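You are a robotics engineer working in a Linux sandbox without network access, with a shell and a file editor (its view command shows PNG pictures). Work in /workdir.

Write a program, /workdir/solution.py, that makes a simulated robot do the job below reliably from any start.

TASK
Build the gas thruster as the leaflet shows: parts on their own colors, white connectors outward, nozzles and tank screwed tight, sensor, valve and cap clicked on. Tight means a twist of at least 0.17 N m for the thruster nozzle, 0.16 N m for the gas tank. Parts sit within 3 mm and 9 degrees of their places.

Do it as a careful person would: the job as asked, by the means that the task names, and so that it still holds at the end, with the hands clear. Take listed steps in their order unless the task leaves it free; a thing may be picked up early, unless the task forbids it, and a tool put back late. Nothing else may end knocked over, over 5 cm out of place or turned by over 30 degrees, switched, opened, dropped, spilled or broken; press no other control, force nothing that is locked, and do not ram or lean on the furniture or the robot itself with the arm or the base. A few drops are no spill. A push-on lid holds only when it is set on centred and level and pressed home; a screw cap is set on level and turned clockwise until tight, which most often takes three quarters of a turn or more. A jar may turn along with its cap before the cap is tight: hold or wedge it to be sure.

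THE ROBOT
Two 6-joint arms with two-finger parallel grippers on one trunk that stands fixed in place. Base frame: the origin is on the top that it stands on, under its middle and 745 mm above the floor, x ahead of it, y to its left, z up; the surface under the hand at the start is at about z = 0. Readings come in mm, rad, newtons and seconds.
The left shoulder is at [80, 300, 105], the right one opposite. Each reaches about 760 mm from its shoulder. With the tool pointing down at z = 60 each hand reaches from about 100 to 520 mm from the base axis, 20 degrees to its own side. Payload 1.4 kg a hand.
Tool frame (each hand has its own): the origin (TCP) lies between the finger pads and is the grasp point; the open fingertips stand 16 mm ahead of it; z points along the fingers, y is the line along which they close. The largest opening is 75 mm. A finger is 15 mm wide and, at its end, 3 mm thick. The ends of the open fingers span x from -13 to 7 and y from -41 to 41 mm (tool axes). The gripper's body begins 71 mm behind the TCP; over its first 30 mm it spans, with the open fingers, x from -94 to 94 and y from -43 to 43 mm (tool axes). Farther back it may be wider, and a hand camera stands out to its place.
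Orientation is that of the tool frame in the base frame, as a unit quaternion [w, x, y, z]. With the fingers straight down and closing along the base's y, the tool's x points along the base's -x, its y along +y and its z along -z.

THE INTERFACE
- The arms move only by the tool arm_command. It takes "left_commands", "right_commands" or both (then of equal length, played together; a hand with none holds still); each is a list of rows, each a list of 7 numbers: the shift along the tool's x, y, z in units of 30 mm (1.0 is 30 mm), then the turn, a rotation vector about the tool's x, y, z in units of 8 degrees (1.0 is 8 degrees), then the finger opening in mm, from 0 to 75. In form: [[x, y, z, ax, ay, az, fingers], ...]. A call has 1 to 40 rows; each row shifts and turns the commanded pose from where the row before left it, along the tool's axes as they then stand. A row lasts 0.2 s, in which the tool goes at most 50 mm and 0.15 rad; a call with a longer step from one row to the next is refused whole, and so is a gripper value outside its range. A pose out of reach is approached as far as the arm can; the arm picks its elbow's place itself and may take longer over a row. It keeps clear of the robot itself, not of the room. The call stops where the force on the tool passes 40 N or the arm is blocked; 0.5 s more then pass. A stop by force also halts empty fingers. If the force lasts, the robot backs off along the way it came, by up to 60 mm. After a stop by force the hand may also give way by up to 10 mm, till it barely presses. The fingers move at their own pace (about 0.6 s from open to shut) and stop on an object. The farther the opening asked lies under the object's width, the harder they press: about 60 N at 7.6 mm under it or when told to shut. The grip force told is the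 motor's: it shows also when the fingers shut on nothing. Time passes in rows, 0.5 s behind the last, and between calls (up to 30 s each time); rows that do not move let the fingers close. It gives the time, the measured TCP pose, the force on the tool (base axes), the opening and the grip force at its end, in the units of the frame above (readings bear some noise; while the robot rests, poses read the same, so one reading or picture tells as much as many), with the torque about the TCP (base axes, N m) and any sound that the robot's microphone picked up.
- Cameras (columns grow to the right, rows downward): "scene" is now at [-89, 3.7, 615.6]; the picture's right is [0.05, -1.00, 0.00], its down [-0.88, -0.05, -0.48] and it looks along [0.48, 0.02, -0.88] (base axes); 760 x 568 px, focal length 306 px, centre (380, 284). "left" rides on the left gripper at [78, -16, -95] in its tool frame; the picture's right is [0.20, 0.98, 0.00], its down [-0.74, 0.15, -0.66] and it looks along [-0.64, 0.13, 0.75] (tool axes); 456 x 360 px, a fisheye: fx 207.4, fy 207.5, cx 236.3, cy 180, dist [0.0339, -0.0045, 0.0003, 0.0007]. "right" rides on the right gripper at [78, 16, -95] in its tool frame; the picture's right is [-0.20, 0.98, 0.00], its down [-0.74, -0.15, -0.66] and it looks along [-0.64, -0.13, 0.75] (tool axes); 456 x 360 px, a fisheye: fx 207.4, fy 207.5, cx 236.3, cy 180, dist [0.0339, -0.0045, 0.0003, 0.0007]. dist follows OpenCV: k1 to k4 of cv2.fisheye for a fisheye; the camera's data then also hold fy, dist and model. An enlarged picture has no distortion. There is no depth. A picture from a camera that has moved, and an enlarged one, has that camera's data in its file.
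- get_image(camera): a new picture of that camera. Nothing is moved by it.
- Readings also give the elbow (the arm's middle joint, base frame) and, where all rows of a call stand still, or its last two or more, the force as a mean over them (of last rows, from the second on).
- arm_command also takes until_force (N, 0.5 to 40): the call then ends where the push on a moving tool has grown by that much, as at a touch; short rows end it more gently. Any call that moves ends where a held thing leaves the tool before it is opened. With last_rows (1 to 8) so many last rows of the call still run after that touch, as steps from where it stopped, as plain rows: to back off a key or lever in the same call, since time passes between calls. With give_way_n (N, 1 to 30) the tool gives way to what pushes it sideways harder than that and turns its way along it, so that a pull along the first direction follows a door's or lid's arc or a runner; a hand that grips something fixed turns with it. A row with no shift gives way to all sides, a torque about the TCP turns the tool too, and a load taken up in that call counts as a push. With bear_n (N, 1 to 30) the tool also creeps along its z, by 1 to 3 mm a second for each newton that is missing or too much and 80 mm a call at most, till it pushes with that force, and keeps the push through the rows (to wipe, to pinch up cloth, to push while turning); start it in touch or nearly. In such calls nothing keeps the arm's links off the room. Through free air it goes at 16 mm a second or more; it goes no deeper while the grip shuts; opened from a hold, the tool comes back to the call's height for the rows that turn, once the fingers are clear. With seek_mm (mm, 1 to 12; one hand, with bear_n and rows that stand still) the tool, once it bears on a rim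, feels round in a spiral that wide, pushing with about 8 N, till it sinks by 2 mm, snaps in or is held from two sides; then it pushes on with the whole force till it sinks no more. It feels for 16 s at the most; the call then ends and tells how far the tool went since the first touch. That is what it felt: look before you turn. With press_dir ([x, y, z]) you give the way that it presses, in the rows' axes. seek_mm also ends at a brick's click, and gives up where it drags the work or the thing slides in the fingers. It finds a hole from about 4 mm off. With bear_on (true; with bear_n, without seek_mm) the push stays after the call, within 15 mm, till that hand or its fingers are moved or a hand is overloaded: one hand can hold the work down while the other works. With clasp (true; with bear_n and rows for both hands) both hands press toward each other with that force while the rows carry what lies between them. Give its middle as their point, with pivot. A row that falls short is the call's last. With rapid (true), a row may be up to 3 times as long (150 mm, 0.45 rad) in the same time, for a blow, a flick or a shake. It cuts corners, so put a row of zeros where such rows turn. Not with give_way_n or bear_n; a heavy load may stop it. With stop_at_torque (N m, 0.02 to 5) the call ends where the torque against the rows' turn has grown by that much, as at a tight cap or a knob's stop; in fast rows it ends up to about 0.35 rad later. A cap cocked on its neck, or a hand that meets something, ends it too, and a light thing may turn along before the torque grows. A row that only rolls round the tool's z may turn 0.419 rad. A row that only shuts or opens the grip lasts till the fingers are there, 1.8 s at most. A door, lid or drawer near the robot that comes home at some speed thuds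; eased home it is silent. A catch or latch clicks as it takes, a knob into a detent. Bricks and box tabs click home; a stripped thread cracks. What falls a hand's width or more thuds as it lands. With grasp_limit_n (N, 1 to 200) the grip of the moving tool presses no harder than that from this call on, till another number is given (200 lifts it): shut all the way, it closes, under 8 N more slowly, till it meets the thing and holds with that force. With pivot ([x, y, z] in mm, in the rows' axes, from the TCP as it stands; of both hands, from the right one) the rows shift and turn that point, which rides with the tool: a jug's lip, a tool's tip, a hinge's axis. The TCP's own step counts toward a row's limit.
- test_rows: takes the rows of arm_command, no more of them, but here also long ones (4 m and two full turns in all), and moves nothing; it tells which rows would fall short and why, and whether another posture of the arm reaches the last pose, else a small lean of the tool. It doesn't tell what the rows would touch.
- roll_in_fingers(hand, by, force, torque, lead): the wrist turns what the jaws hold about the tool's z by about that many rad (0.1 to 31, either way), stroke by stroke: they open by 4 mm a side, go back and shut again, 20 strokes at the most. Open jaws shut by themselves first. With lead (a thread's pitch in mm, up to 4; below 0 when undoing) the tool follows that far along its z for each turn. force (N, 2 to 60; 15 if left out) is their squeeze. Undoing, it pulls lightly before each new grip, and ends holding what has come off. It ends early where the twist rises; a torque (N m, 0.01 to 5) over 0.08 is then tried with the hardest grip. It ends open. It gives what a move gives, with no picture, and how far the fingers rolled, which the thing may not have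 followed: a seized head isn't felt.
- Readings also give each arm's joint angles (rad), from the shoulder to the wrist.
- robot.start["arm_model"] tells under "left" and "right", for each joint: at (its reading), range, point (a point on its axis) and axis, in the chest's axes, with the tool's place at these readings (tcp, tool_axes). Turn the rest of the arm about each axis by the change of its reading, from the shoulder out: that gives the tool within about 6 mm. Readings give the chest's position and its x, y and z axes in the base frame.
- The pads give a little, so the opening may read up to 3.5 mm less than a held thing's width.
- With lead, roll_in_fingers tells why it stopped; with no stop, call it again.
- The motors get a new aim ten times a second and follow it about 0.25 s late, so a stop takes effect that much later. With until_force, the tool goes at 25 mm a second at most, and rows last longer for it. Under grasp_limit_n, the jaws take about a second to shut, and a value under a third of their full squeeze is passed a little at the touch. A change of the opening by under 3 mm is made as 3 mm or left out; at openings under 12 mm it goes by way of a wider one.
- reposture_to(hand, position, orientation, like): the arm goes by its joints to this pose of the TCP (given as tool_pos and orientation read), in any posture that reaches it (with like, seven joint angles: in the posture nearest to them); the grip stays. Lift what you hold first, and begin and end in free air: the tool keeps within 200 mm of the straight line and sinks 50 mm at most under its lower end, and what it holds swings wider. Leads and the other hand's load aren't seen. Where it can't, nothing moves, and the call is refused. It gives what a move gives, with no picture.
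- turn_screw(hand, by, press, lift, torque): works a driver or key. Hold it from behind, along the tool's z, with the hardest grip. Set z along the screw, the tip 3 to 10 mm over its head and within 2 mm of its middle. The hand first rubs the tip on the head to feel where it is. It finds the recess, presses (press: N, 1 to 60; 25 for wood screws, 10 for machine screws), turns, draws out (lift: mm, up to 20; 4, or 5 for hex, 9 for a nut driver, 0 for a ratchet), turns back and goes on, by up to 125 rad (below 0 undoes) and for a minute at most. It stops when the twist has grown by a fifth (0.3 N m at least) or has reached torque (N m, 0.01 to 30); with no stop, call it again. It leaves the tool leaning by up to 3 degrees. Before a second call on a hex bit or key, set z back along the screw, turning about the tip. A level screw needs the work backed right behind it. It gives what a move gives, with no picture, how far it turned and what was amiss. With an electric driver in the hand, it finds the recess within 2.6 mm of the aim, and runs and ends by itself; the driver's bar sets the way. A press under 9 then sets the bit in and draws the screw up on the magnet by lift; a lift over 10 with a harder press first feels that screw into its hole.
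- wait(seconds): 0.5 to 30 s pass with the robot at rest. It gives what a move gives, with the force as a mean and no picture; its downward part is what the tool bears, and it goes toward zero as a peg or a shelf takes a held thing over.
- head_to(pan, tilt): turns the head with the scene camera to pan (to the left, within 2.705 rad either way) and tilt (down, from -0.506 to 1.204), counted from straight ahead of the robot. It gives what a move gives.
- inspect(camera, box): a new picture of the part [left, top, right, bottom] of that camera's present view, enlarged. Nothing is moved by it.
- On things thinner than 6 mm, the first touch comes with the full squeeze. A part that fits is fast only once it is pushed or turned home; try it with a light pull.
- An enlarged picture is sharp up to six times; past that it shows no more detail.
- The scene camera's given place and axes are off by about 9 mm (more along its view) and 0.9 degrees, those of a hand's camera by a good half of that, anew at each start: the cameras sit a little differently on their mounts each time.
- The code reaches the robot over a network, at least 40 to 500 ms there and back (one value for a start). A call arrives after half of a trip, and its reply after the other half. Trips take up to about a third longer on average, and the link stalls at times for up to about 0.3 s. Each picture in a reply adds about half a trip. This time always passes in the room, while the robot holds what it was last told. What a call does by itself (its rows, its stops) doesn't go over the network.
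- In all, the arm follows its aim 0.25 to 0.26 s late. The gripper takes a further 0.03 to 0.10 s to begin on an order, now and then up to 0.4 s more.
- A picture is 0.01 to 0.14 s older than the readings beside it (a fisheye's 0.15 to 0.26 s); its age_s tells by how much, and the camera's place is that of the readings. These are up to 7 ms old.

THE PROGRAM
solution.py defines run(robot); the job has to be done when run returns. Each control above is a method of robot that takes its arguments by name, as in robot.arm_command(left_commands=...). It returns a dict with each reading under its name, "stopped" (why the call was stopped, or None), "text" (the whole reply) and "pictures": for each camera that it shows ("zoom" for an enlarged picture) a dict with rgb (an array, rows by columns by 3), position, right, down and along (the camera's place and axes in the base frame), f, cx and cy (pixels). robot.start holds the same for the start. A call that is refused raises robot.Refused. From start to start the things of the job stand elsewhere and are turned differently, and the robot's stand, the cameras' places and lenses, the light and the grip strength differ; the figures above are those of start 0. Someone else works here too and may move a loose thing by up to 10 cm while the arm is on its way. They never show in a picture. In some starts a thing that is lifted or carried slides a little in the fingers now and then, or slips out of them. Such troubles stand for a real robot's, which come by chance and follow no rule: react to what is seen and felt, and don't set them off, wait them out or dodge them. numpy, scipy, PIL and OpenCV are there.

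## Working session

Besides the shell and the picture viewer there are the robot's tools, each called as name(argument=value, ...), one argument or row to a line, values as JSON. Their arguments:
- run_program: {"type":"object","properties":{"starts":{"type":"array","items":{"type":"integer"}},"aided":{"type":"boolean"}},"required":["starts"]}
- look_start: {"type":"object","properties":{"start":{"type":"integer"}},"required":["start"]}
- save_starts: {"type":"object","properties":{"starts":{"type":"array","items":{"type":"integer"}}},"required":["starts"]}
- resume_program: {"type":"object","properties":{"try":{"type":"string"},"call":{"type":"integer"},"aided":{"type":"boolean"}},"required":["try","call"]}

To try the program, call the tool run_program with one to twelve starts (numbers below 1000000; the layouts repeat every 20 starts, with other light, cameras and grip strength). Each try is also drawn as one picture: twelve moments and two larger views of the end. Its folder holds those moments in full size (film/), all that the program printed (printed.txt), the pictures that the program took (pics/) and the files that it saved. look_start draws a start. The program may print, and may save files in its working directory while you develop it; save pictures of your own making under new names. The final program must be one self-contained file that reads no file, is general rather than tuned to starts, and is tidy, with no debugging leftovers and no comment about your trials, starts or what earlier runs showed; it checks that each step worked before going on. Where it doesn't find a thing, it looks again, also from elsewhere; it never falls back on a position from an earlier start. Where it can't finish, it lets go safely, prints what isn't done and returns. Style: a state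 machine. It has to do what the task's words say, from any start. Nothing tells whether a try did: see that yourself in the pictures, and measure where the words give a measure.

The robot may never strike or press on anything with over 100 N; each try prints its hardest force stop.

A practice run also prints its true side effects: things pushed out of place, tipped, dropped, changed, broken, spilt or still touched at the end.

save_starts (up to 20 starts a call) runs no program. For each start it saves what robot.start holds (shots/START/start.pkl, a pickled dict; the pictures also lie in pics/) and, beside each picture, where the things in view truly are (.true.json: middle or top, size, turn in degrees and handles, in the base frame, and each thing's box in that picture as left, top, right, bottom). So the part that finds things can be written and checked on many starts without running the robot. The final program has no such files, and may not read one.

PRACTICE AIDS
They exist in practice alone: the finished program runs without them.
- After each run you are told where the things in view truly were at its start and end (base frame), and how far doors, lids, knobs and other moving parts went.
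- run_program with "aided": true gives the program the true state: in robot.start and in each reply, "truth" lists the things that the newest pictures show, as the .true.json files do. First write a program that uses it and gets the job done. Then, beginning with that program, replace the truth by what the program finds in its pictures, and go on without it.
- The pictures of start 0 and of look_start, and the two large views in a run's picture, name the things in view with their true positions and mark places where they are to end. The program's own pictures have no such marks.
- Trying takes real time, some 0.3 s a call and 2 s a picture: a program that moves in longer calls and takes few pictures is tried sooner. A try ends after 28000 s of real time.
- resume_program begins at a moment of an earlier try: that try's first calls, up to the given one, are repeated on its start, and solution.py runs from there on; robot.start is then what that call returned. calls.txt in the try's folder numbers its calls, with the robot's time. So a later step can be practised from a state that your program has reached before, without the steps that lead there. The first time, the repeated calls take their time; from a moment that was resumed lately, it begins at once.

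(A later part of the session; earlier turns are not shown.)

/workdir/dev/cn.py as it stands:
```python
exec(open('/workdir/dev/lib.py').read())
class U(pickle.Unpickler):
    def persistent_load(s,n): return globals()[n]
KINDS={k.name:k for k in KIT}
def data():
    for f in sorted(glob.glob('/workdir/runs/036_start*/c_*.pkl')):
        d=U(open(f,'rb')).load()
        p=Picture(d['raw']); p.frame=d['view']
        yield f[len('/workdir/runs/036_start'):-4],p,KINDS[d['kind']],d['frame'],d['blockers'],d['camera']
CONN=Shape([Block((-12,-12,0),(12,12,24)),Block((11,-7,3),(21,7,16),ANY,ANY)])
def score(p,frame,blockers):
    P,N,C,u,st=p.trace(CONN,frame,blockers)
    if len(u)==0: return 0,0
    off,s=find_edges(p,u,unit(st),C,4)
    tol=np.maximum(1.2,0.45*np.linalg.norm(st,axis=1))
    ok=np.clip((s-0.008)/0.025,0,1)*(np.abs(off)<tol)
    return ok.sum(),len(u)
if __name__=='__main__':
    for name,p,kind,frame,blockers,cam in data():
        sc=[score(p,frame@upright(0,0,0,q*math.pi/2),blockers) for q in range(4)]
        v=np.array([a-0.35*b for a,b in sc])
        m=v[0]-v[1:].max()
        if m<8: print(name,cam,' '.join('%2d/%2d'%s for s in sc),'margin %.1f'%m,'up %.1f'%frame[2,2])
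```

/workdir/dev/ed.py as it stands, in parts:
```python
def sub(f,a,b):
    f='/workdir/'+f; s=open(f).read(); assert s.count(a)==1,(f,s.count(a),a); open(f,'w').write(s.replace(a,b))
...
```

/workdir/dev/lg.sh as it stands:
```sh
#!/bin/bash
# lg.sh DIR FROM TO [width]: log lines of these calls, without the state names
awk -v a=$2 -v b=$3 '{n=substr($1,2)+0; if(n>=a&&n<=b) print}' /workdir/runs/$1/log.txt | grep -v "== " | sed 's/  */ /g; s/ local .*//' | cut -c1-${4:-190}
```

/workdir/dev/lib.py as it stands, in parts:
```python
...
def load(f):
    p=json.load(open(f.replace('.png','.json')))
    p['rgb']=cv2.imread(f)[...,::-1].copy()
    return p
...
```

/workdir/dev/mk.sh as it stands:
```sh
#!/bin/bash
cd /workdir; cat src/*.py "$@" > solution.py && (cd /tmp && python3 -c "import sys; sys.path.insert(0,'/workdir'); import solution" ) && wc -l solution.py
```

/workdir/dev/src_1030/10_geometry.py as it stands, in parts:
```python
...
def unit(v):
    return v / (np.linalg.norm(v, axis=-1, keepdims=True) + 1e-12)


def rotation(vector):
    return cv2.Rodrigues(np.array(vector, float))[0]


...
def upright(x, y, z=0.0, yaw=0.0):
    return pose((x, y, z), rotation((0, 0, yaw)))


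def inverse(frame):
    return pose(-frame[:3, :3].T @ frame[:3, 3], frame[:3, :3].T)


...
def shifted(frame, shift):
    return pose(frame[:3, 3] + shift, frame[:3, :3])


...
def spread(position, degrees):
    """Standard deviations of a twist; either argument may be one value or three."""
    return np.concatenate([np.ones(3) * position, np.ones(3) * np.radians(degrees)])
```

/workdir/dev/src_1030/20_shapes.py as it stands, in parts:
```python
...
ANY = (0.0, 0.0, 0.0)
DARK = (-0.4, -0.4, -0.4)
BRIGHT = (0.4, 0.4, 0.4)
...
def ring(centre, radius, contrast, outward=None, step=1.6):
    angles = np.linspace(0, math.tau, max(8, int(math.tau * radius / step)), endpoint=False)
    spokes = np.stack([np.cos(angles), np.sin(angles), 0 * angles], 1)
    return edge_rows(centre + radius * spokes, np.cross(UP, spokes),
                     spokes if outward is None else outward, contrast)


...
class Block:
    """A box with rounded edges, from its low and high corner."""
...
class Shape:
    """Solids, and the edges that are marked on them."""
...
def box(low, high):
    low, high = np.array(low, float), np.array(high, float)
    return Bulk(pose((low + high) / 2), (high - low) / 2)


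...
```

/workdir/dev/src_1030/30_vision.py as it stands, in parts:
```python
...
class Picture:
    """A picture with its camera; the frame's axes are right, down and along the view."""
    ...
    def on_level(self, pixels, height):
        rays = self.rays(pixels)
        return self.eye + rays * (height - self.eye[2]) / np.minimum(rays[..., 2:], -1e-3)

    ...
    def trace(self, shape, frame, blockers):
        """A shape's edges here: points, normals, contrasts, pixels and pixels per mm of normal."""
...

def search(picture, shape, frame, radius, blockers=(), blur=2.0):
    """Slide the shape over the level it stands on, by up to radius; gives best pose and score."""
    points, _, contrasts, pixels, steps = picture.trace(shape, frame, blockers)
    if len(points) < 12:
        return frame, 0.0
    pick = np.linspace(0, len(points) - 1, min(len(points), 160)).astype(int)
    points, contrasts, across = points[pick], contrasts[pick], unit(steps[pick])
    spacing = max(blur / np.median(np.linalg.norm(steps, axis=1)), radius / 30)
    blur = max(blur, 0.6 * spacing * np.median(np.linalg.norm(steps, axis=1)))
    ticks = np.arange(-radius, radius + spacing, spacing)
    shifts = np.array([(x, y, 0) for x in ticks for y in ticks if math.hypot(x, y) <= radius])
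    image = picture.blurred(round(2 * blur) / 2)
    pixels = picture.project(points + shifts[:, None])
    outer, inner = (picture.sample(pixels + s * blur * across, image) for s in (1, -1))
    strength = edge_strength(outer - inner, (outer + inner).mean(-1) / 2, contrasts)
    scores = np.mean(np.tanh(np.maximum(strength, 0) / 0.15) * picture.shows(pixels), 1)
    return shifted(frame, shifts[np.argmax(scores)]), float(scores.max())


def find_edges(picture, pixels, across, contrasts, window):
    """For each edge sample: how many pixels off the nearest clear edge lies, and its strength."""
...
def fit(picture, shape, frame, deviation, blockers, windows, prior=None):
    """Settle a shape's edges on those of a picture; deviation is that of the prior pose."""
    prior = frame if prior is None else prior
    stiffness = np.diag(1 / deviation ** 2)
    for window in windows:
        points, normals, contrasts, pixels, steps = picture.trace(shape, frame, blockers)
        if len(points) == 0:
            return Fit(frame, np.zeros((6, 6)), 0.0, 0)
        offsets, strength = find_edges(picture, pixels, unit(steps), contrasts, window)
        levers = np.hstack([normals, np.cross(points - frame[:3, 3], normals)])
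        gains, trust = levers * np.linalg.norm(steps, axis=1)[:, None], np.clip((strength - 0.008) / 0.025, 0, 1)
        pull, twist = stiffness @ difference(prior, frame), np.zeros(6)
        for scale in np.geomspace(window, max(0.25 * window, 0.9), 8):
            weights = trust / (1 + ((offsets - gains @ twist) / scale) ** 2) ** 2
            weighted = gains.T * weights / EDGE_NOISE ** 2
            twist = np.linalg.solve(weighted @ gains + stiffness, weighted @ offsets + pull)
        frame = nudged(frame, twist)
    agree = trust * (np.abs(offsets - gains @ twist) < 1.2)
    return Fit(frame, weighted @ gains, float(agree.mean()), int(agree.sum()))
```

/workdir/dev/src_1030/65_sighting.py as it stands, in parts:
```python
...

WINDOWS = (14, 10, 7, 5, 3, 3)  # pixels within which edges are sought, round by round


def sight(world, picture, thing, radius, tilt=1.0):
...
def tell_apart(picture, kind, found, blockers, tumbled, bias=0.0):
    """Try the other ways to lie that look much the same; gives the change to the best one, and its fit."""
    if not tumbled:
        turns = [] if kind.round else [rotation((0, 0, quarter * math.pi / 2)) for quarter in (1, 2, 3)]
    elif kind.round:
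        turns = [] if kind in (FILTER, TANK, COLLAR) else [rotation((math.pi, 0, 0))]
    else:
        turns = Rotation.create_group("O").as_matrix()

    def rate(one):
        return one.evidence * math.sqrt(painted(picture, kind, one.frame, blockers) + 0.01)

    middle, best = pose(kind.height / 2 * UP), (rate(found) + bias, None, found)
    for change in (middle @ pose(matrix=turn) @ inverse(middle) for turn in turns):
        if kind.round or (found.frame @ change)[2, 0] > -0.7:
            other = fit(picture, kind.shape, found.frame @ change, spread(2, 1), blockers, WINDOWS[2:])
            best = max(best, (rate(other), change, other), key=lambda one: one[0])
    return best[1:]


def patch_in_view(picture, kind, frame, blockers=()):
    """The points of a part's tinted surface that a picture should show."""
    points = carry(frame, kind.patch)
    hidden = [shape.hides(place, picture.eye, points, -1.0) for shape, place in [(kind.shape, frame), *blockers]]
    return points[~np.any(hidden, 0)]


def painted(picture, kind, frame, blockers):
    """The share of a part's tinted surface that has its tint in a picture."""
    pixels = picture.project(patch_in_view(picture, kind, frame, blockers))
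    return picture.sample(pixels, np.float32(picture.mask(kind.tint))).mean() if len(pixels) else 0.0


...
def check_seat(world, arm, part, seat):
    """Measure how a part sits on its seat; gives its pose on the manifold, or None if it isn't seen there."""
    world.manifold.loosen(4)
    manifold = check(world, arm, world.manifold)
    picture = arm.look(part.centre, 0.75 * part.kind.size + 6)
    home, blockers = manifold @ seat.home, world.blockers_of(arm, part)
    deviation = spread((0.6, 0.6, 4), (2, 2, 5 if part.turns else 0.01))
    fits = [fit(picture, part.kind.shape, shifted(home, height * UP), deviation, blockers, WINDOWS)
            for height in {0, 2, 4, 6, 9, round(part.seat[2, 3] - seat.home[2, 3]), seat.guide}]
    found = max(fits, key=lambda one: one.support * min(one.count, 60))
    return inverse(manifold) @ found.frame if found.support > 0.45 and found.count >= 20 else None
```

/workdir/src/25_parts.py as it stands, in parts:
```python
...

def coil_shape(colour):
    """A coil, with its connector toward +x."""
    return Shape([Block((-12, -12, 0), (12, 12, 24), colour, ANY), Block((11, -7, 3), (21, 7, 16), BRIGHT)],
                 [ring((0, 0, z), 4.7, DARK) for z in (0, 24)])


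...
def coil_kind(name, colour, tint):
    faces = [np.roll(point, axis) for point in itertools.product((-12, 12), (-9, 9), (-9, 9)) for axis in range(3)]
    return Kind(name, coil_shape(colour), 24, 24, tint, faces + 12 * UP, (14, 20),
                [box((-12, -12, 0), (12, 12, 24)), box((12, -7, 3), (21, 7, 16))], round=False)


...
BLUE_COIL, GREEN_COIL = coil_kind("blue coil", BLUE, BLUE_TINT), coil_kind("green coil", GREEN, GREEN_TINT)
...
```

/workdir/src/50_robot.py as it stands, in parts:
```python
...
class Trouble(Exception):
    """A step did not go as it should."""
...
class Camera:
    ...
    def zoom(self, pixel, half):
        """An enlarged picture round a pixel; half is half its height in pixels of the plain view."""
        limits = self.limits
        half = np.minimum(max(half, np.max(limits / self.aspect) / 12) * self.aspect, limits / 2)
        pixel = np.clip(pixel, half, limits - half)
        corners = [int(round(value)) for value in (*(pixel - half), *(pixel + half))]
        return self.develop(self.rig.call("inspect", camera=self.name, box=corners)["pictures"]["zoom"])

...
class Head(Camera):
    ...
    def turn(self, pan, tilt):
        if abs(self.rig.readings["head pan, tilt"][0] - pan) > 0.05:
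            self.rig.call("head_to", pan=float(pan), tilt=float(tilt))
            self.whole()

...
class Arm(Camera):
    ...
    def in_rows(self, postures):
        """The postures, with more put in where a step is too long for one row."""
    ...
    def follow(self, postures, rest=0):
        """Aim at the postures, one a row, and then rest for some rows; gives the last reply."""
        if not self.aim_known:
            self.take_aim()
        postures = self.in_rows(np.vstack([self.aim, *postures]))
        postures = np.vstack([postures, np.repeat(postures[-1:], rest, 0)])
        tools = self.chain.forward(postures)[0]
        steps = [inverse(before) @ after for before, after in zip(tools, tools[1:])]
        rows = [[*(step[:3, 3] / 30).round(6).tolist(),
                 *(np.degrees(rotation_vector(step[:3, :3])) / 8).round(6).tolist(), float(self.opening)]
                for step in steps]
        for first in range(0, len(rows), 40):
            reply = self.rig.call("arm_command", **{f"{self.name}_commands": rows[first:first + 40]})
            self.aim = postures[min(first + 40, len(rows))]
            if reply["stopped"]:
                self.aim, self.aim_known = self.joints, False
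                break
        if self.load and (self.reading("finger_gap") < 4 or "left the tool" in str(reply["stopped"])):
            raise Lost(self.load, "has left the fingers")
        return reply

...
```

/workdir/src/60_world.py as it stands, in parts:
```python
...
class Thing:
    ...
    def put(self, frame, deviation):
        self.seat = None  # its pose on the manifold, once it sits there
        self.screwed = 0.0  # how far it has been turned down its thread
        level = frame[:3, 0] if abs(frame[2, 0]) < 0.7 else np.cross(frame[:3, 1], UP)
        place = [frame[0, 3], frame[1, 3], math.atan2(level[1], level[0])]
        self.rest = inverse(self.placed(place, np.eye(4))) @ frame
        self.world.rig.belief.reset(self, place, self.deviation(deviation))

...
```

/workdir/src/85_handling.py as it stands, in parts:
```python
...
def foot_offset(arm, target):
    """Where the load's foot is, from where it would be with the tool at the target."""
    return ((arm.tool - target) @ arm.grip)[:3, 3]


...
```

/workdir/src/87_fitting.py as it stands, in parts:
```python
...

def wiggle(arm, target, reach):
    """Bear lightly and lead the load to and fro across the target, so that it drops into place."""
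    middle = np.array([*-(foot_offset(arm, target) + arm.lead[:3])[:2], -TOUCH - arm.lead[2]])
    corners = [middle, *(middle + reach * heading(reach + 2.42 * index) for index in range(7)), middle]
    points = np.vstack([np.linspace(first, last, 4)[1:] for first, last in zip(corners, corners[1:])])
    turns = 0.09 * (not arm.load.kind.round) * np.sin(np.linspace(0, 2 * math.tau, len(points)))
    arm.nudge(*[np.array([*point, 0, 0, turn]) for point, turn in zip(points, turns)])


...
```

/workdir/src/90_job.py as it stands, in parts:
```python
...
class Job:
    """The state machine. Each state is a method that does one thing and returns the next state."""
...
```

View /workdir/pics/a.png

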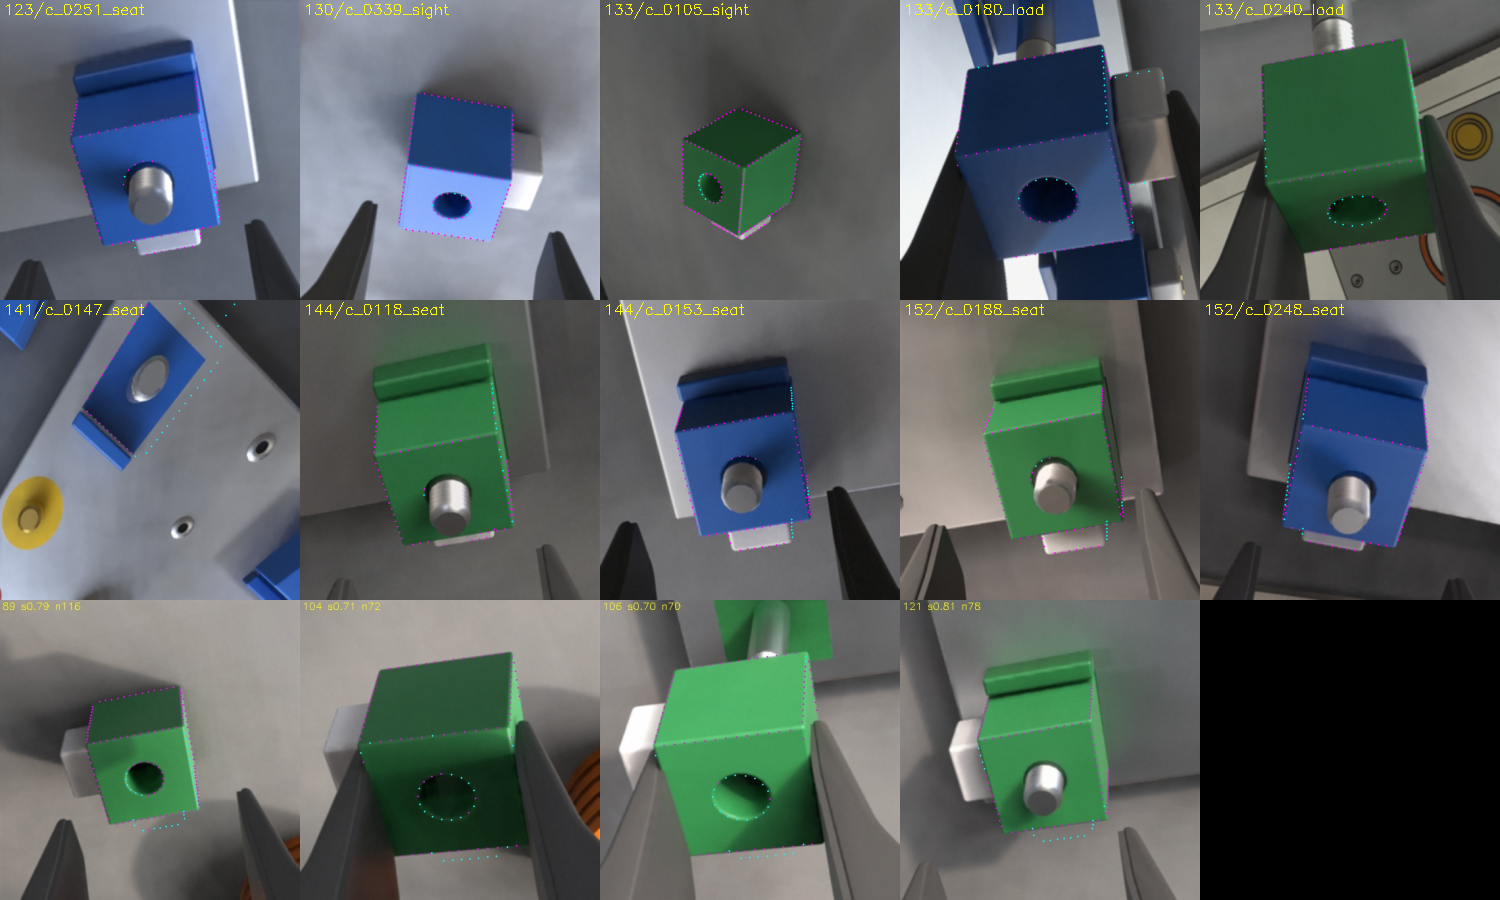

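```bash
cd /workdir; cp -r src dev/src_1140; cat > /tmp/e.py <<'E'
exec(open('/workdir/dev/ed.py').read())
sub('25_parts.py','''def coil_shape(colour):
    """A coil, with its connector toward +x."""
    return Shape([Block((-12, -12, 0), (12, 12, 24), colour, ANY), Block((11, -7, 3), (21, 7, 16), BRIGHT)],
                 [ring((0, 0, z), 4.7, DARK) for z in (0, 24)])
''','''COIL_BODY, COIL_CONNECTOR = ((-12, -12, 0), (12, 12, 24)), ((11, -7, 3), (21, 7, 16))  # low and high corners
CONNECTOR = Shape([Block(*COIL_BODY), Block(*COIL_CONNECTOR, ANY, ANY)])  # its edges alone, in any light


def coil_shape(colour):
    return Shape([Block(*COIL_BODY, colour, ANY), Block(*COIL_CONNECTOR, BRIGHT)],
                 [ring((0, 0, z), 4.7, DARK) for z in (0, 24)])
''')
sub('25_parts.py','''                [box((-12, -12, 0), (12, 12, 24)), box((12, -7, 3), (21, 7, 16))], round=False)''','''                [box(*COIL_BODY), box(*COIL_CONNECTOR)], round=False)''')
sub('65_sighting.py','''        return one.evidence * math.sqrt(painted(picture, kind, one.frame, blockers) + 0.01)
''','''        return (one.evidence * math.sqrt(painted(picture, kind, one.frame, blockers) + 0.01)
                + (0 if kind.round else connector_evidence(picture, one.frame, blockers)))
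''')
sub('65_sighting.py','''def patch_in_view(''','''def connector_evidence(picture, frame, blockers):
    """What speaks for (above 0) or against a coil's connector standing where the frame has it."""
    _, _, contrasts, pixels, steps = picture.trace(CONNECTOR, frame, blockers)
    if len(pixels) == 0:
        return 0.0
    offsets, strength = find_edges(picture, pixels, unit(steps), contrasts, 4)
    near = np.abs(offsets) < np.maximum(0.45 * np.linalg.norm(steps, axis=1), 1.2)
    return float(np.sum(near * edge_trust(strength) - 0.45))


def patch_in_view(''')
sub('30_vision.py','''        gains, trust = levers * np.linalg.norm(steps, axis=1)[:, None], np.clip((strength - 0.008) / 0.025, 0, 1)
''','''        gains, trust = levers * np.linalg.norm(steps, axis=1)[:, None], edge_trust(strength)
''')
sub('30_vision.py','''def search(picture''','''def edge_trust(strength):
    return np.clip((strength - 0.008) / 0.025, 0, 1)


def search(picture''')
sub('65_sighting.py','''    return inverse(manifold) @ found.frame if found.support > 0.45 and found.count >= 20 else None
''','''    if found.support < 0.45 or found.evidence < 16:
        return None
    frames = [found.frame] + [found.frame @ turn for turn in QUARTER_TURNS if not part.kind.round]
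    return inverse(manifold) @ max(frames, key=lambda frame: 6 * (frame is found.frame)
                                   + connector_evidence(picture, frame, blockers))
''')
sub('65_sighting.py','''edges are sought, round by round
''','''edges are sought, round by round
QUARTER_TURNS = [upright(0, 0, 0, quarter * math.pi / 2) for quarter in (1, 2, 3)]
''')
sub('65_sighting.py','''[rotation((0, 0, quarter * math.pi / 2)) for quarter in (1, 2, 3)]
    elif''','''[turn[:3, :3] for turn in QUARTER_TURNS]
    elif''')
E
python3 /tmp/e.py; cat > /tmp/a.py <<'E'
exec(open('/workdir/dev/cn.py').read().split("if __name__")[0])
def rates(p,kind,frame,blockers):
    out=[]
    for q in range(4):
        f=fit(p,kind.shape,frame@upright(0,0,0,q*math.pi/2),spread(2,1),blockers,WINDOWS[2:])
        out.append((f.evidence*math.sqrt(painted(p,kind,f.frame,blockers)+.01),connector_evidence(p,f.frame,blockers)))
    return np.array(out)
for name,p,kind,frame,blockers,cam in data():
    if 'sight' in name:
        r=rates(p,kind,frame,blockers); t=r.sum(1)
        if t[0]-t[1:].max()<16: print(name,cam,r[:,0].round(),r[:,1].round(),'old %.0f new %.0f'%(r[0,0]-r[1:,0].max(),t[0]-t[1:].max()),'up %.1f'%frame[2,2])
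    if 'seat' in name:
        v=np.array([connector_evidence(p,frame@upright(0,0,0,q*math.pi/2),blockers) for q in range(4)])
        if v[0]-v[1:].max()<5: print(name,v.round(1))
for n,h in ((89,12),(121,26)):
    p=Picture(load('/workdir/runs/034_start129/pics/%03d_zoom.png'%n))
    c=p.on_level(p.size/2,h); best=None
    for yaw in np.radians(range(0,90,6)):
        fr,_=search(p,GREEN_COIL.shape,upright(c[0],c[1],h-12,yaw),14,(),3.0)
        f=fit(p,GREEN_COIL.shape,fr,spread((10,10,6),(4,4,5)),(),WINDOWS)
        if best is None or f.count>best.count: best=f
    r=rates(p,GREEN_COIL,best.frame,()); print(n,best.support,r.T.round())
E
python3 /tmp/a.py
```

```text
Traceback (most recent call last):
  File "/tmp/e.py", line 2, in <module>
    sub('25_parts.py','''def coil_shape(colour):
    ~~~^^^^^^^^^^^^^^^^^^^^^^^^^^^^^^^^^^^^^^^^^
  File "<string>", line 2, in sub
FileNotFoundError: [Errno 2] No such file or directory: '/workdir/25_parts.py'
Traceback (most recent call last):
  File "/tmp/a.py", line 10, in <module>
    r=rates(p,kind,frame,blockers); t=r.sum(1)
  File "/tmp/a.py", line 6, in rates
    out.append((f.evidence*math.sqrt(painted(p,kind,f.frame,blockers)+.01),connector_evidence(p,f.frame,blockers)))
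                                                                           ^^^^^^^^^^^^^^^^^^
NameError: name 'connector_evidence' is not defined
```

```bash
cd /workdir; cat dev/ed.py; sed -i "s/sub('\([0-9]\)/sub('src\/\1/" /tmp/e.py; python3 /tmp/e.py && python3 /tmp/a.py
```

```text
def sub(f,a,b):
    f='/workdir/'+f; s=open(f).read(); assert s.count(a)==1,(f,s.count(a),a); open(f,'w').write(s.replace(a,b))
def between(f,a,b,new):
    f='/workdir/'+f; s=open(f).read(); i=s.index(a); j=s.index(b,i) if b else len(s); open(f,'w').write(s[:i]+new+s[j:])
123/c_0251_seat [  6.4   1.8 -15.8 -10.7]
129/c_0256_sight right [40. 33. 36. 39.] [ 10. -18.  -9.   0.] old 1 new 11 up 0.0
129/c_0260_sight right [35. 26. 31. 35.] [ 11. -16. -11.   0.] old -0 new 11 up 0.0
130/c_0339_sight left [56. 56. 40. 50.] [  0.  12. -19. -11.] old -1 new -13 up 1.0
133/c_0223_sight right [52. 47. 40. 47.] [  0. -11. -20. -11.] old 4 new 15 up 1.0
141/c_0144_seat [-5.  -5.5 -6.2 -9. ]
141/c_0147_seat [ -1.8  -6.9  -6.8 -10.8]
144/c_0118_seat [  3.3   1.6 -17.4  -9.5]
152/c_0163_sight right [53. 47. 42. 54.] [  6. -11. -20. -10.] old -1 new 15 up 1.0
152/c_0188_seat [  3.7   2.8 -13.9 -10.2]
152/c_0248_seat [ 5.  -7.1 -8.   5.8]Traceback (most recent call last):
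  File "/tmp/a.py", line 16, in <module>
    p=Picture(load('/workdir/runs/034_start129/pics/%03d_zoom.png'%n))
              ~~~~^^^^^^^^^^^^^^^^^^^^^^^^^^^^^^^^^^^^^^^^^^^^^^^^^^^
  File "<string>", line 5, in load
FileNotFoundError: [Errno 2] No such file or directory: '/workdir/runs/034_start129/pics/089_zoom.json'
```

```bash
cd /workdir; ls runs/034_start129/pics | sed -n 1,60p | tr '\n' ' '; ls runs/034_start129/pics | wc -l; sed -n 87,90p runs/034_start129/calls.txt | cut -c1-200
```

```text
000_left.json 000_left.png 000_right.json 000_right.png 000_scene.json 000_scene.png 001_scene.json 001_scene.png 002_scene.json 002_scene.png 003_zoom.json 003_zoom.png 004_zoom.json 004_zoom.png 005_zoom.json 005_zoom.png 006_zoom.json 006_zoom.png 007_zoom.json 007_zoom.png 008_zoom.json 008_zoom.png 009_zoom.json 009_zoom.png 011_zoom.json 011_zoom.png 012_zoom.json 012_zoom.png 013_zoom.json 013_zoom.png 014_zoom.json 014_zoom.png 015_zoom.json 015_zoom.png 016_zoom.json 016_zoom.png 017_zoom.json 017_zoom.png 018_zoom.json 018_zoom.png 020_zoom.json 020_zoom.png 021_zoom.json 021_zoom.png 022_zoom.json 022_zoom.png 023_zoom.json 023_zoom.png 025_zoom.json 025_zoom.png 026_zoom.json 026_zoom.png 027_zoom.json 027_zoom.png 028_zoom.json 028_zoom.png 038_zoom.json 038_zoom.png 042_zoom.json 042_zoom.png 250
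87 135.4 s reposture_to
88 139.2 s arm_command
89 139.5 s inspect
90 140.8 s reposture_to
```

```bash
cd /workdir; ls runs/034_start129/pics | grep png | tr '\n' ' ' | cut -c400-1100
```

```text
oom.png 049_zoom.png 053_zoom.png 056_zoom.png 060_zoom.png 064_zoom.png 070_zoom.png 079_zoom.png 082_zoom.png 083_zoom.png 103_zoom.png 104_zoom.png 109_zoom.png 126_zoom.png 129_zoom.png 130_zoom.png 144_zoom.png 145_zoom.png 150_zoom.png 159_zoom.png 162_zoom.png 163_zoom.png 181_zoom.png 182_zoom.png 187_zoom.png 195_zoom.png 198_zoom.png 199_zoom.png 211_zoom.png 212_zoom.png 216_zoom.png 224_zoom.png 226_zoom.png 227_zoom.png 315_zoom.png 316_zoom.png 320_zoom.png 334_zoom.png 336_zoom.png 337_zoom.png 418_zoom.png 419_zoom.png 424_zoom.png 433_zoom.png 435_zoom.png 436_zoom.png 519_zoom.png 520_zoom.png 524_zoom.png 540_zoom.png 542_zoom.png 543_zoom.png 637_zoom.png 638_zoom.png 642_
```

```bash
cd /workdir; cat > /tmp/a2.py <<'E'
exec(open('/tmp/a.py').read().split("for name,p,kind")[0])
fs=sorted(glob.glob('/workdir/runs/034_start129/pics/*zoom.png'))[:70]
small={f:cv2.resize(cv2.imread(f),(32,32),interpolation=cv2.INTER_AREA).astype(float) for f in fs}
for n,h in ((89,12),(121,26)):
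    o=cv2.resize(cv2.imread('/workdir/runs/034_start129/o_%04d.jpg'%n),(32,32),interpolation=cv2.INTER_AREA)
    f=min(fs,key=lambda f:np.abs(small[f]-o).mean()); print(f,np.abs(small[f]-o).mean())
    p=Picture(load(f))
    c=p.on_level(p.size/2,h); best=None
    for yaw in np.radians(range(0,90,6)):
        fr,_=search(p,GREEN_COIL.shape,upright(c[0],c[1],h-12,yaw),14,(),3.0)
        f=fit(p,GREEN_COIL.shape,fr,spread((10,10,6),(4,4,5)),(),WINDOWS)
        if best is None or f.count>best.count: best=f
    r=rates(p,GREEN_COIL,best.frame,()); print(n,best.support,r.T.round())
E
python3 /tmp/a2.py
```

```text
/workdir/runs/034_start129/pics/109_zoom.png 1.1145833333333333
89 0.7983619242544167 [[ 54.  45.  45.  58.]
 [ -6. -11. -17.  11.]]
/workdir/runs/034_start129/pics/145_zoom.png 0.9788411458333334
121 0.5207209251644582 [[ 20.  17.  23.  21.]
 [-14. -11.  -1.  -7.]]
```

```bash
cd /workdir; cat > /tmp/e.py <<'E'
exec(open('/workdir/dev/ed.py').read())
sub('src/50_robot.py','''        postures = self.in_rows(np.vstack([self.aim, *postures]))
''','''        postures = np.clip(np.reshape(postures, (-1, 6)), *(self.chain.range + (0.01, -0.01)).T)
        postures = self.in_rows(np.vstack([self.aim, postures]))
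''')
sub('src/50_robot.py','''            if reply["stopped"]:
                self.aim, self''','''            if reply["stopped"] or "out of reach" in reply["text"]:
                self.aim, self''')
sub('src/87_fitting.py','''        wiggle(arm, target, reach)
        if foot_offset(arm, target)[2] < height - 1.3:
            target = shifted(target, foot_offset(arm, target) * (1, 1, 0))
''','''        wiggle(arm, target, reach)
        offset = foot_offset(arm, target)
        if np.linalg.norm(offset[:2]) > 8:
            raise Trouble(f"the {seat.kind.name} has slid off its seat")
        if offset[2] < height - 1.3:
            target = shifted(target, offset * (1, 1, 0))
''')
E
python3 /tmp/e.py; sed -i 's/spread((10,10,6),(4,4,5))/spread((10,10,12),(6,6,5))/; s/((89,12),(121,26))/((121,26),(121,32),(121,20))/' /tmp/a2.py; python3 /tmp/a2.py; dev/lg.sh 036_start130 250 480 220 | grep -v "check r manifold\|check l manifold" | head -70
```

```text
/workdir/runs/034_start129/pics/145_zoom.png 0.9788411458333334
121 0.5137702812272101 [[ 20.  17.  23.  21.]
 [-14. -11.  -1.  -7.]]
/workdir/runs/034_start129/pics/145_zoom.png 0.9788411458333334
121 0.5307692307692308 [[ 20.  15.  20.  23.]
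 [-11. -19.  -8.  -4.]]
/workdir/runs/034_start129/pics/145_zoom.png 0.9788411458333334
121 0.5137058116775272 [[ 20.  17.  23.  21.]
 [-14. -11.  -1.  -7.]]
[254 342s] found scene nozzle(525,246) m0.80 -nozzle
[270 392s] plan_leg 3.6s blue coil l tilt36 lev14 spin180 slant at[638. 131.] c26.0 -> l tilt36 lev14 spin180 at[430. 210.] c2.1 STOP
[273 403s] check l blue coil s0.84 n112 moved [ 2.9 -1.76 -0.28]
[274 404s] take_aim moved [-1.71 0.58 -2.77 0.07 0.4 0.04] F [-1.9 -0.5 -0.4] Tz -0.02
[275 405s] TROUBLE the left arm cannot reach that far 
[276 406s] take_aim moved [ -3.66 1.79 -14.81 0.45 1.92 0.02] F [-5.1 0.8 -0.7] Tz 0.07
[279 412s] plan_leg 11.3s blue coil l TOUCH [657.67 120.03 26. ] z[ 0.57 -0.42 -0.71] y[ 0.02 0.87 -0.5 ] at[641. 130.] -> l TOUCH [571.07 170.03 26. ] z[ 0.57 -0.42 -0.71] y[ 0.02 0.87 -0.5 ] at[555. 180.] STOP
[282 428s] check l blue coil s0.85 n120 moved [-0.48 0.1 -0.14]
[293 447s] TROUBLE the blue coil had to be drawn over the table 
[298 454s] found scene blue coil(549,182) m0.71
[299 454s] found scene cap(402,136) m0.68 filter(467,372) m0.65 -filter -cap
[303 454s] found scene tank(126,21) m0.48 -tank
[336 526s] plan_leg 0.2s blue coil l tilt18 lev20 spin0 at[549. 182.] c2.2 -> l tilt18 lev20 spin0 at[290. 139.] c4.1 SEAT
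[339 532s] check l blue coil s0.95 n104 moved [1.7 1.47 0.73]
[346 539s] unsettled [-1.65 0.53 9.21 0.17 -0.02 -0.01] lead [ 0.16 -0.04 -1.31 -0.08 0.09 0.01] q [0.25 0.91 0.88 1.16 1.77 0.6 ] F [ 5.5 -1. 0.5] Tz -0.03 time_s: 539.2 left_tool_pos: [537.8, 189.0, 29.9] left_orientat
[346 539s] TROUBLE the blue coil or something by it is in the way of the fingers 
[351 548s] found scene sensor(474,128) m0.91 blue coil(550,182) m0.59 filter(468,372) m0.65 -sensor -filter
[353 548s] found scene cap(402,136) m0.73 -cap
[388 616s] plan_leg 0.2s blue coil l tilt18 lev20 spin0 slant at[550. 183.] c5.1 -> l tilt18 lev20 spin0 at[290. 139.] c4.1 SEAT
[391 622s] lookalike [ 0. 0. 90.] e74 -> 85
[391 622s] check l blue coil s0.90 n127 moved [ 1.3 1.13 90.67]
[391 622s] TROUBLE the blue coil lies another way than it seemed 
[395 630s] plan_leg 4.0s blue coil l tilt27 lev14 spin180 at[551. 184.] c1.9 -> l tilt27 lev14 spin180 at[430. 210.] c1.7 STOP
[398 639s] check l blue coil s0.89 n113 moved [-1.1 -0.96 0.09]
[406 647s] close_on gap 23.5 grip vs plan [ 0.65 -0. -0.67]
[409 650s] check_load blue coil s0.60 n63 gap 23.5 change [-1.51 -0.04 -0.94 0.27 -0.09 0.14]
[413 660s] sink to -9 () {} calls 1 foot [-1.1 0.5 -0.23] lead [ 0.56 0.9 -7.67] F [ 2.2 -2.9 7.3] Tz 0.07
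[417 664s] check l blue coil s0.85 n108 moved [-1. -1.25 -0.32]
[418 667s] plan_leg 0.4s blue coil l tilt0 lev20 spin0 at[428. 209.] c1.4 -> l tilt0 lev20 spin0 at[291. 140.] c2.4 SEAT
[421 673s] check l blue coil s0.88 n129 moved [ 0.09 0.24 -0.19]
[425 678s] close_on gap 23.2 grip vs plan [ 0.35 -0. -0.03]
[428 681s] check_load blue coil s0.77 n78 gap 23.2 change [ 0.82 -0.02 0.02 -0.21 -0.94 -0.03]
[430 686s] check_load blue coil s0.77 n74 gap 23.2 change [-0.01 -0.01 0.07 0. 0.46 -0.25]
[440 697s] sink to -7.0 () {'first': 8} calls 5 foot [ 0.48 -0.52 -1.1 ] lead [-0.55 -0.1 -5.9 ] F [ 1.6 -1.8 4.3] Tz -0.02
[445 701s] check_seat s0.97 n85 [ 0.18 0.38 -0.71 0.15 -0.19 0.57]
```

```bash
cd /workdir; grep -n "TROUBLE" runs/036_start129/log.txt runs/036_start133/log.txt | cut -c1-160; dev/lg.sh 036_start133 0 100 220 | grep -v "check r manifold\|check l manifold\|found scene" | head -30
```

```text
runs/036_start129/log.txt:45:[86 132s] TROUBLE the green coil is not where it was 
runs/036_start129/log.txt:122:[168 266s] TROUBLE the blue coil has left the fingers 
runs/036_start129/log.txt:145:[211 369s] TROUBLE the blue coil had to be drawn over the table 
runs/036_start133/log.txt:34:[97 164s] TROUBLE the collar had to be drawn over the table 
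runs/036_start133/log.txt:45:[111 199s] TROUBLE the green coil had to be drawn over the table 
runs/036_start133/log.txt:56:[131 242s] TROUBLE the collar had to be drawn over the table 
[1 0s] find_leaflet False
[6 10s] find_leaflet False
[9 16s] find_leaflet False
[14 27s] find_leaflet True
[16 27s] find_manifold True s0.85 n354 (array([ 480.79, -223.07, 20.88]), np.float64(24.0))
[56 87s] plan_leg 1.2s collar r TOUCH [ 783.02 -245.24 30. ] z[ 0.73 0.34 -0.59] y[-0.53 -0.25 -0.81] at[ 790. -233.] -> r TOUCH [ 733.02 -331.85 30. ] z[ 0.73 0.34 -0.59] y[-0.53 -0.25 -0.81] at[ 740. -320.] STOP
[82 136s] plan_leg 1.3s collar r TOUCH [ 783.35 -242.21 30. ] z[ 0.73 0.35 -0.59] y[-0.53 -0.25 -0.81] at[ 790. -230.] -> r TOUCH [ 733.35 -328.81 30. ] z[ 0.73 0.35 -0.59] y[-0.53 -0.25 -0.81] at[ 740. -317.] STOP
[85 143s] check r collar s0.96 n280 moved [-1.53 1.13 -0. ]
[97 164s] TROUBLE the collar had to be drawn over the table 
```

```bash
cd /workdir; dev/lg.sh 036_start129 160 265 220 | grep -v "check r manifold\|check l manifold\|found scene" | head -40
```

```text
[160 254s] check r blue coil s0.91 n116 moved [-0.8 0.37 -0.14]
[164 259s] close_on gap 23.5 grip vs plan [-0.01 0. -1.1 ]
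[167 263s] check_load blue coil s0.74 n76 gap 23.5 change [-0.32 -0.38 0.42 0.11 0.57 0.24]
[168 266s] * arm_command {} stopped in row 8 (right hand): the held thing left the tool; the commanded pose is now the measured one {}
[168 266s] go off [-205.68 24.01 51.04 9.45 -8.17 64.6 ] dq [ 0.53 -0.6 0.48 -0.16 -0.11 -0.59] known True rows 22 F [-0.9 1.3 0.6] Tz -0.03
[168 266s] [ 61. -110. 73.] [ 1.54 -0.27 2.24 0.98 1.57 0.31]
[168 266s] [ 66. -104. 78.] [ 1.51 -0.27 2.22 0.98 1.57 0.35]
[168 266s] [ 77. -93. 86.] [ 1.45 -0.25 2.18 0.99 1.57 0.42]
[168 266s] [ 89. -83. 95.] [ 1.39 -0.24 2.13 0.99 1.57 0.49]
[168 266s] [103. -73. 105.] [ 1.32 -0.23 2.09 1. 1.57 0.56]
[168 266s] [118. -65. 114.] [ 1.26 -0.22 2.05 1. 1.57 0.62]
[168 266s] [134. -57. 124.] [ 1.2 -0.21 2.01 1.01 1.57 0.69]
[168 266s] [152. -52. 134.] [ 1.13 -0.2 1.96 1.01 1.57 0.76]
[168 266s] [170. -47. 144.] [ 1.07 -0.19 1.92 1.02 1.57 0.83]
[168 266s] [190. -44. 155.] [ 1.01 -0.17 1.88 1.02 1.57 0.9 ]
[168 266s] [210. -43. 166.] [ 0.95 -0.16 1.83 1.02 1.57 0.97]
[168 266s] [231. -44. 177.] [ 0.88 -0.15 1.79 1.03 1.57 1.04]
[168 266s] [252. -47. 188.] [ 0.82 -0.14 1.75 1.03 1.57 1.11]
[168 266s] [274. -52. 200.] [ 0.76 -0.13 1.71 1.04 1.57 1.17]
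[168 266s] [295. -59. 212.] [ 0.69 -0.12 1.66 1.04 1.57 1.24]
[168 266s] [317. -68. 224.] [ 0.63 -0.11 1.62 1.05 1.57 1.31]
[168 266s] [327. -73. 230.] [ 0.6 -0.1 1.6 1.05 1.57 1.35]
[168 266s] [333. -72. 216.] [ 0.6 -0.05 1.59 1.06 1.58 1.35]
[168 266s] [342. -70. 187.] [0.6 0.05 1.57 1.08 1.61 1.35]
[168 266s] [350. -70. 157.] [0.6 0.15 1.55 1.1 1.63 1.35]
[168 266s] [355. -71. 127.] [0.6 0.25 1.53 1.13 1.65 1.35]
[168 266s] [358. -74. 96.] [0.6 0.35 1.51 1.15 1.68 1.35]
[168 266s] [359. -76. 81.] [0.6 0.4 1.5 1.16 1.69 1.35]
[168 266s] TROUBLE the blue coil has left the fingers 
[173 275s] plan_leg 11.4s blue coil l TOUCH [187.16 -79.54 26. ] z[ 0. 0. -1.] y[-0.36 0.93 0. ] at[203. -70.] -> l TOUCH [273.76 -29.54 26. ] z[ 0. 0. -1.] y[-0.36 0.93 0. ] at[290. -20.] STOP
[199 334s] plan_leg 11.0s blue coil l TOUCH [182.13 -76.52 26. ] z[ 0. -0. -1.] y[-0.35 0.94 0. ] at[198. -67.] -> l TOUCH [268.73 -26.52 26. ] z[ 0. -0. -1.] y[-0.35 0.94 0. ] at[285. -17.] STOP
[202 350s] check l blue coil s0.86 n123 moved [-1.13 -0.58 -0.42]
[211 369s] TROUBLE the blue coil had to be drawn over the table 
[216 377s] plan_leg 11.4s blue coil r tilt144 lev14 spin270 across tips at[275. -27.] c7.1 -> r tilt135 lev14 spin270 across tips at[230. 114.] c7.3 STOP
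[219 398s] check r blue coil s0.87 n128 moved [ 0.3 -0.26 0.09]
[224 405s] close_on gap 32.0 grip vs plan [ 0.52 -0. -0.6 ]
[227 409s] check_load blue coil s0.70 n74 gap 32.0 change [ 2.22 -0.48 0.33 -0.23 -0. -0.14]
[231 419s] sink to -9 () {} calls 1 foot [ 0.08 -0.56 -2.82] lead [-1.39 0.35 -4.56] F [-0.6 -1.5 1.8] Tz 0.02
[235 424s] check r blue coil s0.70 n98 moved [-0.15 -1.78 0.24]
[236 431s] plan_leg 10.2s blue coil r tilt-99 lev14 spin90 across at[232. 111.] c3.1 -> r tilt-99 lev14 spin90 across at[ 190. -258.] c3.2 STOP
```

```bash
cd /workdir; cat > dev/d6.py <<'E'
_ON=[True]
_apart2=tell_apart
def tell_apart(picture,kind,found,blockers,tumbled,bias=0.0):
    if _ON[0] and bias: return None,found
    return _apart2(picture,kind,found,blockers,tumbled,bias)
_choose=Job.choose
def _choose_(self):
    if not hasattr(self,'_x'):
        self._x=1
        for p in self.world.parts:
            if not p.kind.round: p.put(p.frame@upright(0,0,0,math.pi/2*(1 if p.kind is BLUE_COIL else -1)),10.0)
    return _choose(self)
Job.choose=_choose_
_ver=Job.verify
def _verify(self):
    _ON[0]=False
    return _ver(self)
Job.verify=_verify
class _Stop(Exception): pass
_tick=Job.tick_off
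def _tick_off(self):
    r=_tick(self)
    if len(self.steps[0])==2: raise _Stop
    return r
Job.tick_off=_tick_off
def run(robot):
    try: Job(robot).run()
    except _Stop: pass
E
dev/mk.sh dev/trace.py dev/d6.py
```

```text
2710 solution.py
```

run_program(
  starts=[100,102,107],
)

```text
start 100: the program ran to its end; ended at 248 s after 139 calls; force stops 0; side effects: none; picture: runs/038_start100/film.png
truly, at the start (base frame, mm): thruster manifold middle [353.0, 74.0, 24.0], turned -91.0 degrees; blue valve coil middle [364.0, 248.0, 12.0], turned 1.0 degrees; blue valve coil middle [210.0, 10.0, 12.0], turned 163.0 degrees; green valve coil middle [465.0, 48.0, 12.0], turned 161.0 degrees; green valve coil middle [270.0, -259.0, 12.0], turned 58.0 degrees; bronze filter middle [425.0, 430.0, 18.0], turned -13.0 degrees; heater collar middle [441.0, -151.0, 14.0], turned -121.0 degrees; thruster nozzle middle [317.0, 300.0, 17.0], turned -169.0 degrees; thruster nozzle middle [245.0, 369.0, 17.0], turned 15.0 degrees; thruster nozzle middle [160.0, -58.0, 17.0], turned -139.0 degrees; thruster nozzle middle [424.0, -313.0, 17.0], turned -108.0 degrees; gas tank middle [155.0, -185.0, 49.0], turned 10.0 degrees; pressure sensor middle [482.0, 146.0, 17.0], turned 150.0 degrees; relief valve middle [380.0, 190.0, 14.0], turned -137.0 degrees; fill port cap middle [304.0, -82.0, 10.0], turned -146.0 degrees; leaflet middle [620.0, 101.0, 133.0], turned -89.0 degrees
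truly, at the end (base frame, mm): thruster manifold middle [353.0, 74.0, 24.0], turned -91.0 degrees; blue valve coil middle [398.0, 140.0, 26.0], turned 88.0 degrees; blue valve coil middle [310.0, 141.0, 26.0], turned 89.0 degrees; green valve coil middle [465.0, 48.0, 12.0], turned 161.0 degrees; green valve coil middle [270.0, -259.0, 12.0], turned 58.0 degrees; bronze filter middle [425.0, 430.0, 18.0], turned -13.0 degrees; heater collar middle [441.0, -151.0, 14.0], turned -121.0 degrees; thruster nozzle middle [317.0, 300.0, 17.0], turned -169.0 degrees; thruster nozzle middle [245.0, 369.0, 17.0], turned 15.0 degrees; thruster nozzle middle [160.0, -58.0, 17.0], turned -139.0 degrees; thruster nozzle middle [424.0, -313.0, 17.0], turned -108.0 degrees; gas tank middle [155.0, -185.0, 49.0], turned 10.0 degrees; pressure sensor middle [482.0, 146.0, 17.0], turned 150.0 degrees; relief valve middle [380.0, 190.0, 14.0], turned -137.0 degrees; fill port cap middle [304.0, -82.0, 10.0], turned -146.0 degrees; leaflet middle [620.0, 101.0, 133.0], turned -89.0 degrees
Trouble: the blue coil or something by it is in the way of the fingers.
Trouble: the blue coil lies another way than it seemed.

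start 102: the program ran to its end; ended at 481 s after 364 calls; force stops 0; side effects: none; picture: runs/038_start102/film.png
truly, at the start (base frame, mm): thruster manifold middle [204.0, 79.0, 24.0], turned -66.0 degrees; blue valve coil middle [323.0, 559.0, 12.0], turned -114.0 degrees; blue valve coil middle [414.0, 204.0, 12.0], turned -179.0 degrees; green valve coil middle [233.0, 278.0, 12.0], turned 72.0 degrees; green valve coil middle [451.0, 275.0, 12.0], turned -115.0 degrees; bronze filter middle [188.0, 290.0, 18.0], turned 141.0 degrees; heater collar middle [258.0, -155.0, 14.0], turned -143.0 degrees; thruster nozzle middle [380.0, 585.0, 17.0], turned -153.0 degrees; thruster nozzle middle [412.0, 407.0, 17.0], turned 130.0 degrees; thruster nozzle middle [337.0, 113.0, 17.0], turned -19.0 degrees; thruster nozzle middle [352.0, 222.0, 17.0], turned -8.0 degrees; gas tank middle [499.0, -139.0, 49.0], turned -149.0 degrees; pressure sensor middle [339.0, 359.0, 17.0], turned 7.0 degrees; relief valve middle [405.0, 106.0, 14.0], turned 107.0 degrees; fill port cap middle [415.0, 49.0, 10.0], turned 128.0 degrees; leaflet middle [629.0, 170.0, 133.0], turned -90.0 degrees
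truly, at the end (base frame, mm): thruster manifold middle [204.0, 79.0, 24.0], turned -66.0 degrees; blue valve coil middle [137.0, 122.0, 26.0], turned 113.0 degrees; blue valve coil middle [217.0, 158.0, 26.0], turned 114.0 degrees; green valve coil middle [233.0, 278.0, 12.0], turned 72.0 degrees; green valve coil middle [451.0, 275.0, 12.0], turned -115.0 degrees; bronze filter middle [188.0, 290.0, 18.0], turned 141.0 degrees; heater collar middle [258.0, -155.0, 14.0], turned -143.0 degrees; thruster nozzle middle [380.0, 585.0, 17.0], turned -153.0 degrees; thruster nozzle middle [412.0, 407.0, 17.0], turned 130.0 degrees; thruster nozzle middle [337.0, 113.0, 17.0], turned -19.0 degrees; thruster nozzle middle [352.0, 222.0, 17.0], turned -8.0 degrees; gas tank middle [499.0, -139.0, 49.0], turned -149.0 degrees; pressure sensor middle [339.0, 359.0, 17.0], turned 7.0 degrees; relief valve middle [405.0, 106.0, 14.0], turned 107.0 degrees; fill port cap middle [415.0, 49.0, 10.0], turned 128.0 degrees; yellow plug middle [293.0, -538.0, 7.0], turned -90.0 degrees
Trouble: the blue coil or something by it is in the way of the fingers.
Trouble: the blue coil lies another way than it seemed.

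start 107: the program ran to its end; ended at 205 s after 146 calls; force stops 0; side effects: none; picture: runs/038_start107/film.png
truly, at the start (base frame, mm): thruster manifold middle [400.0, 210.0, 24.0], turned 9.0 degrees; blue valve coil middle [339.0, 595.0, 12.0], turned -39.0 degrees; blue valve coil middle [411.0, 349.0, 12.0], turned -101.0 degrees; green valve coil middle [239.0, 58.0, 12.0], turned 133.0 degrees; green valve coil middle [237.0, 129.0, 12.0], turned 9.0 degrees; bronze filter middle [263.0, 400.0, 18.0], turned 20.0 degrees; heater collar middle [111.0, -36.0, 14.0], turned 104.0 degrees; thruster nozzle middle [308.0, 93.0, 17.0], turned -139.0 degrees; thruster nozzle middle [382.0, 428.0, 17.0], turned 33.0 degrees; thruster nozzle middle [141.0, 103.0, 17.0], turned 148.0 degrees; thruster nozzle middle [368.0, 59.0, 17.0], turned 124.0 degrees; gas tank middle [454.0, 24.0, 49.0], turned -134.0 degrees; pressure sensor middle [496.0, 437.0, 17.0], turned -154.0 degrees; relief valve middle [261.0, 319.0, 14.0], turned -151.0 degrees; fill port cap middle [253.0, 197.0, 10.0], turned 120.0 degrees; leaflet middle [629.0, 170.0, 133.0], turned -90.0 degrees
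truly, at the end (base frame, mm): thruster manifold middle [398.0, 210.0, 24.0], turned 9.0 degrees; blue valve coil middle [339.0, 595.0, 12.0], turned -39.0 degrees; blue valve coil middle [326.0, 242.0, 26.0], turned -171.0 degrees; green valve coil middle [239.0, 58.0, 12.0], turned 133.0 degrees; green valve coil middle [457.0, 263.0, 26.0], turned 9.0 degrees; bronze filter middle [263.0, 400.0, 18.0], turned 20.0 degrees; heater collar middle [111.0, -36.0, 14.0], turned 104.0 degrees; thruster nozzle middle [308.0, 93.0, 17.0], turned -139.0 degrees; thruster nozzle middle [382.0, 428.0, 17.0], turned 33.0 degrees; thruster nozzle middle [141.0, 103.0, 17.0], turned 148.0 degrees; thruster nozzle middle [368.0, 59.0, 17.0], turned 124.0 degrees; gas tank middle [454.0, 24.0, 49.0], turned -134.0 degrees; pressure sensor middle [496.0, 437.0, 17.0], turned -154.0 degrees; relief valve middle [261.0, 319.0, 14.0], turned -151.0 degrees; fill port cap middle [253.0, 197.0, 10.0], turned 120.0 degrees; leaflet middle [629.0, 170.0, 133.0], turned -90.0 degrees
Trouble: the green coil or something by it is in the way of the fingers.
Trouble: the green coil lies another way than it seemed.
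Trouble: the blue coil lies another way than it seemed.
```

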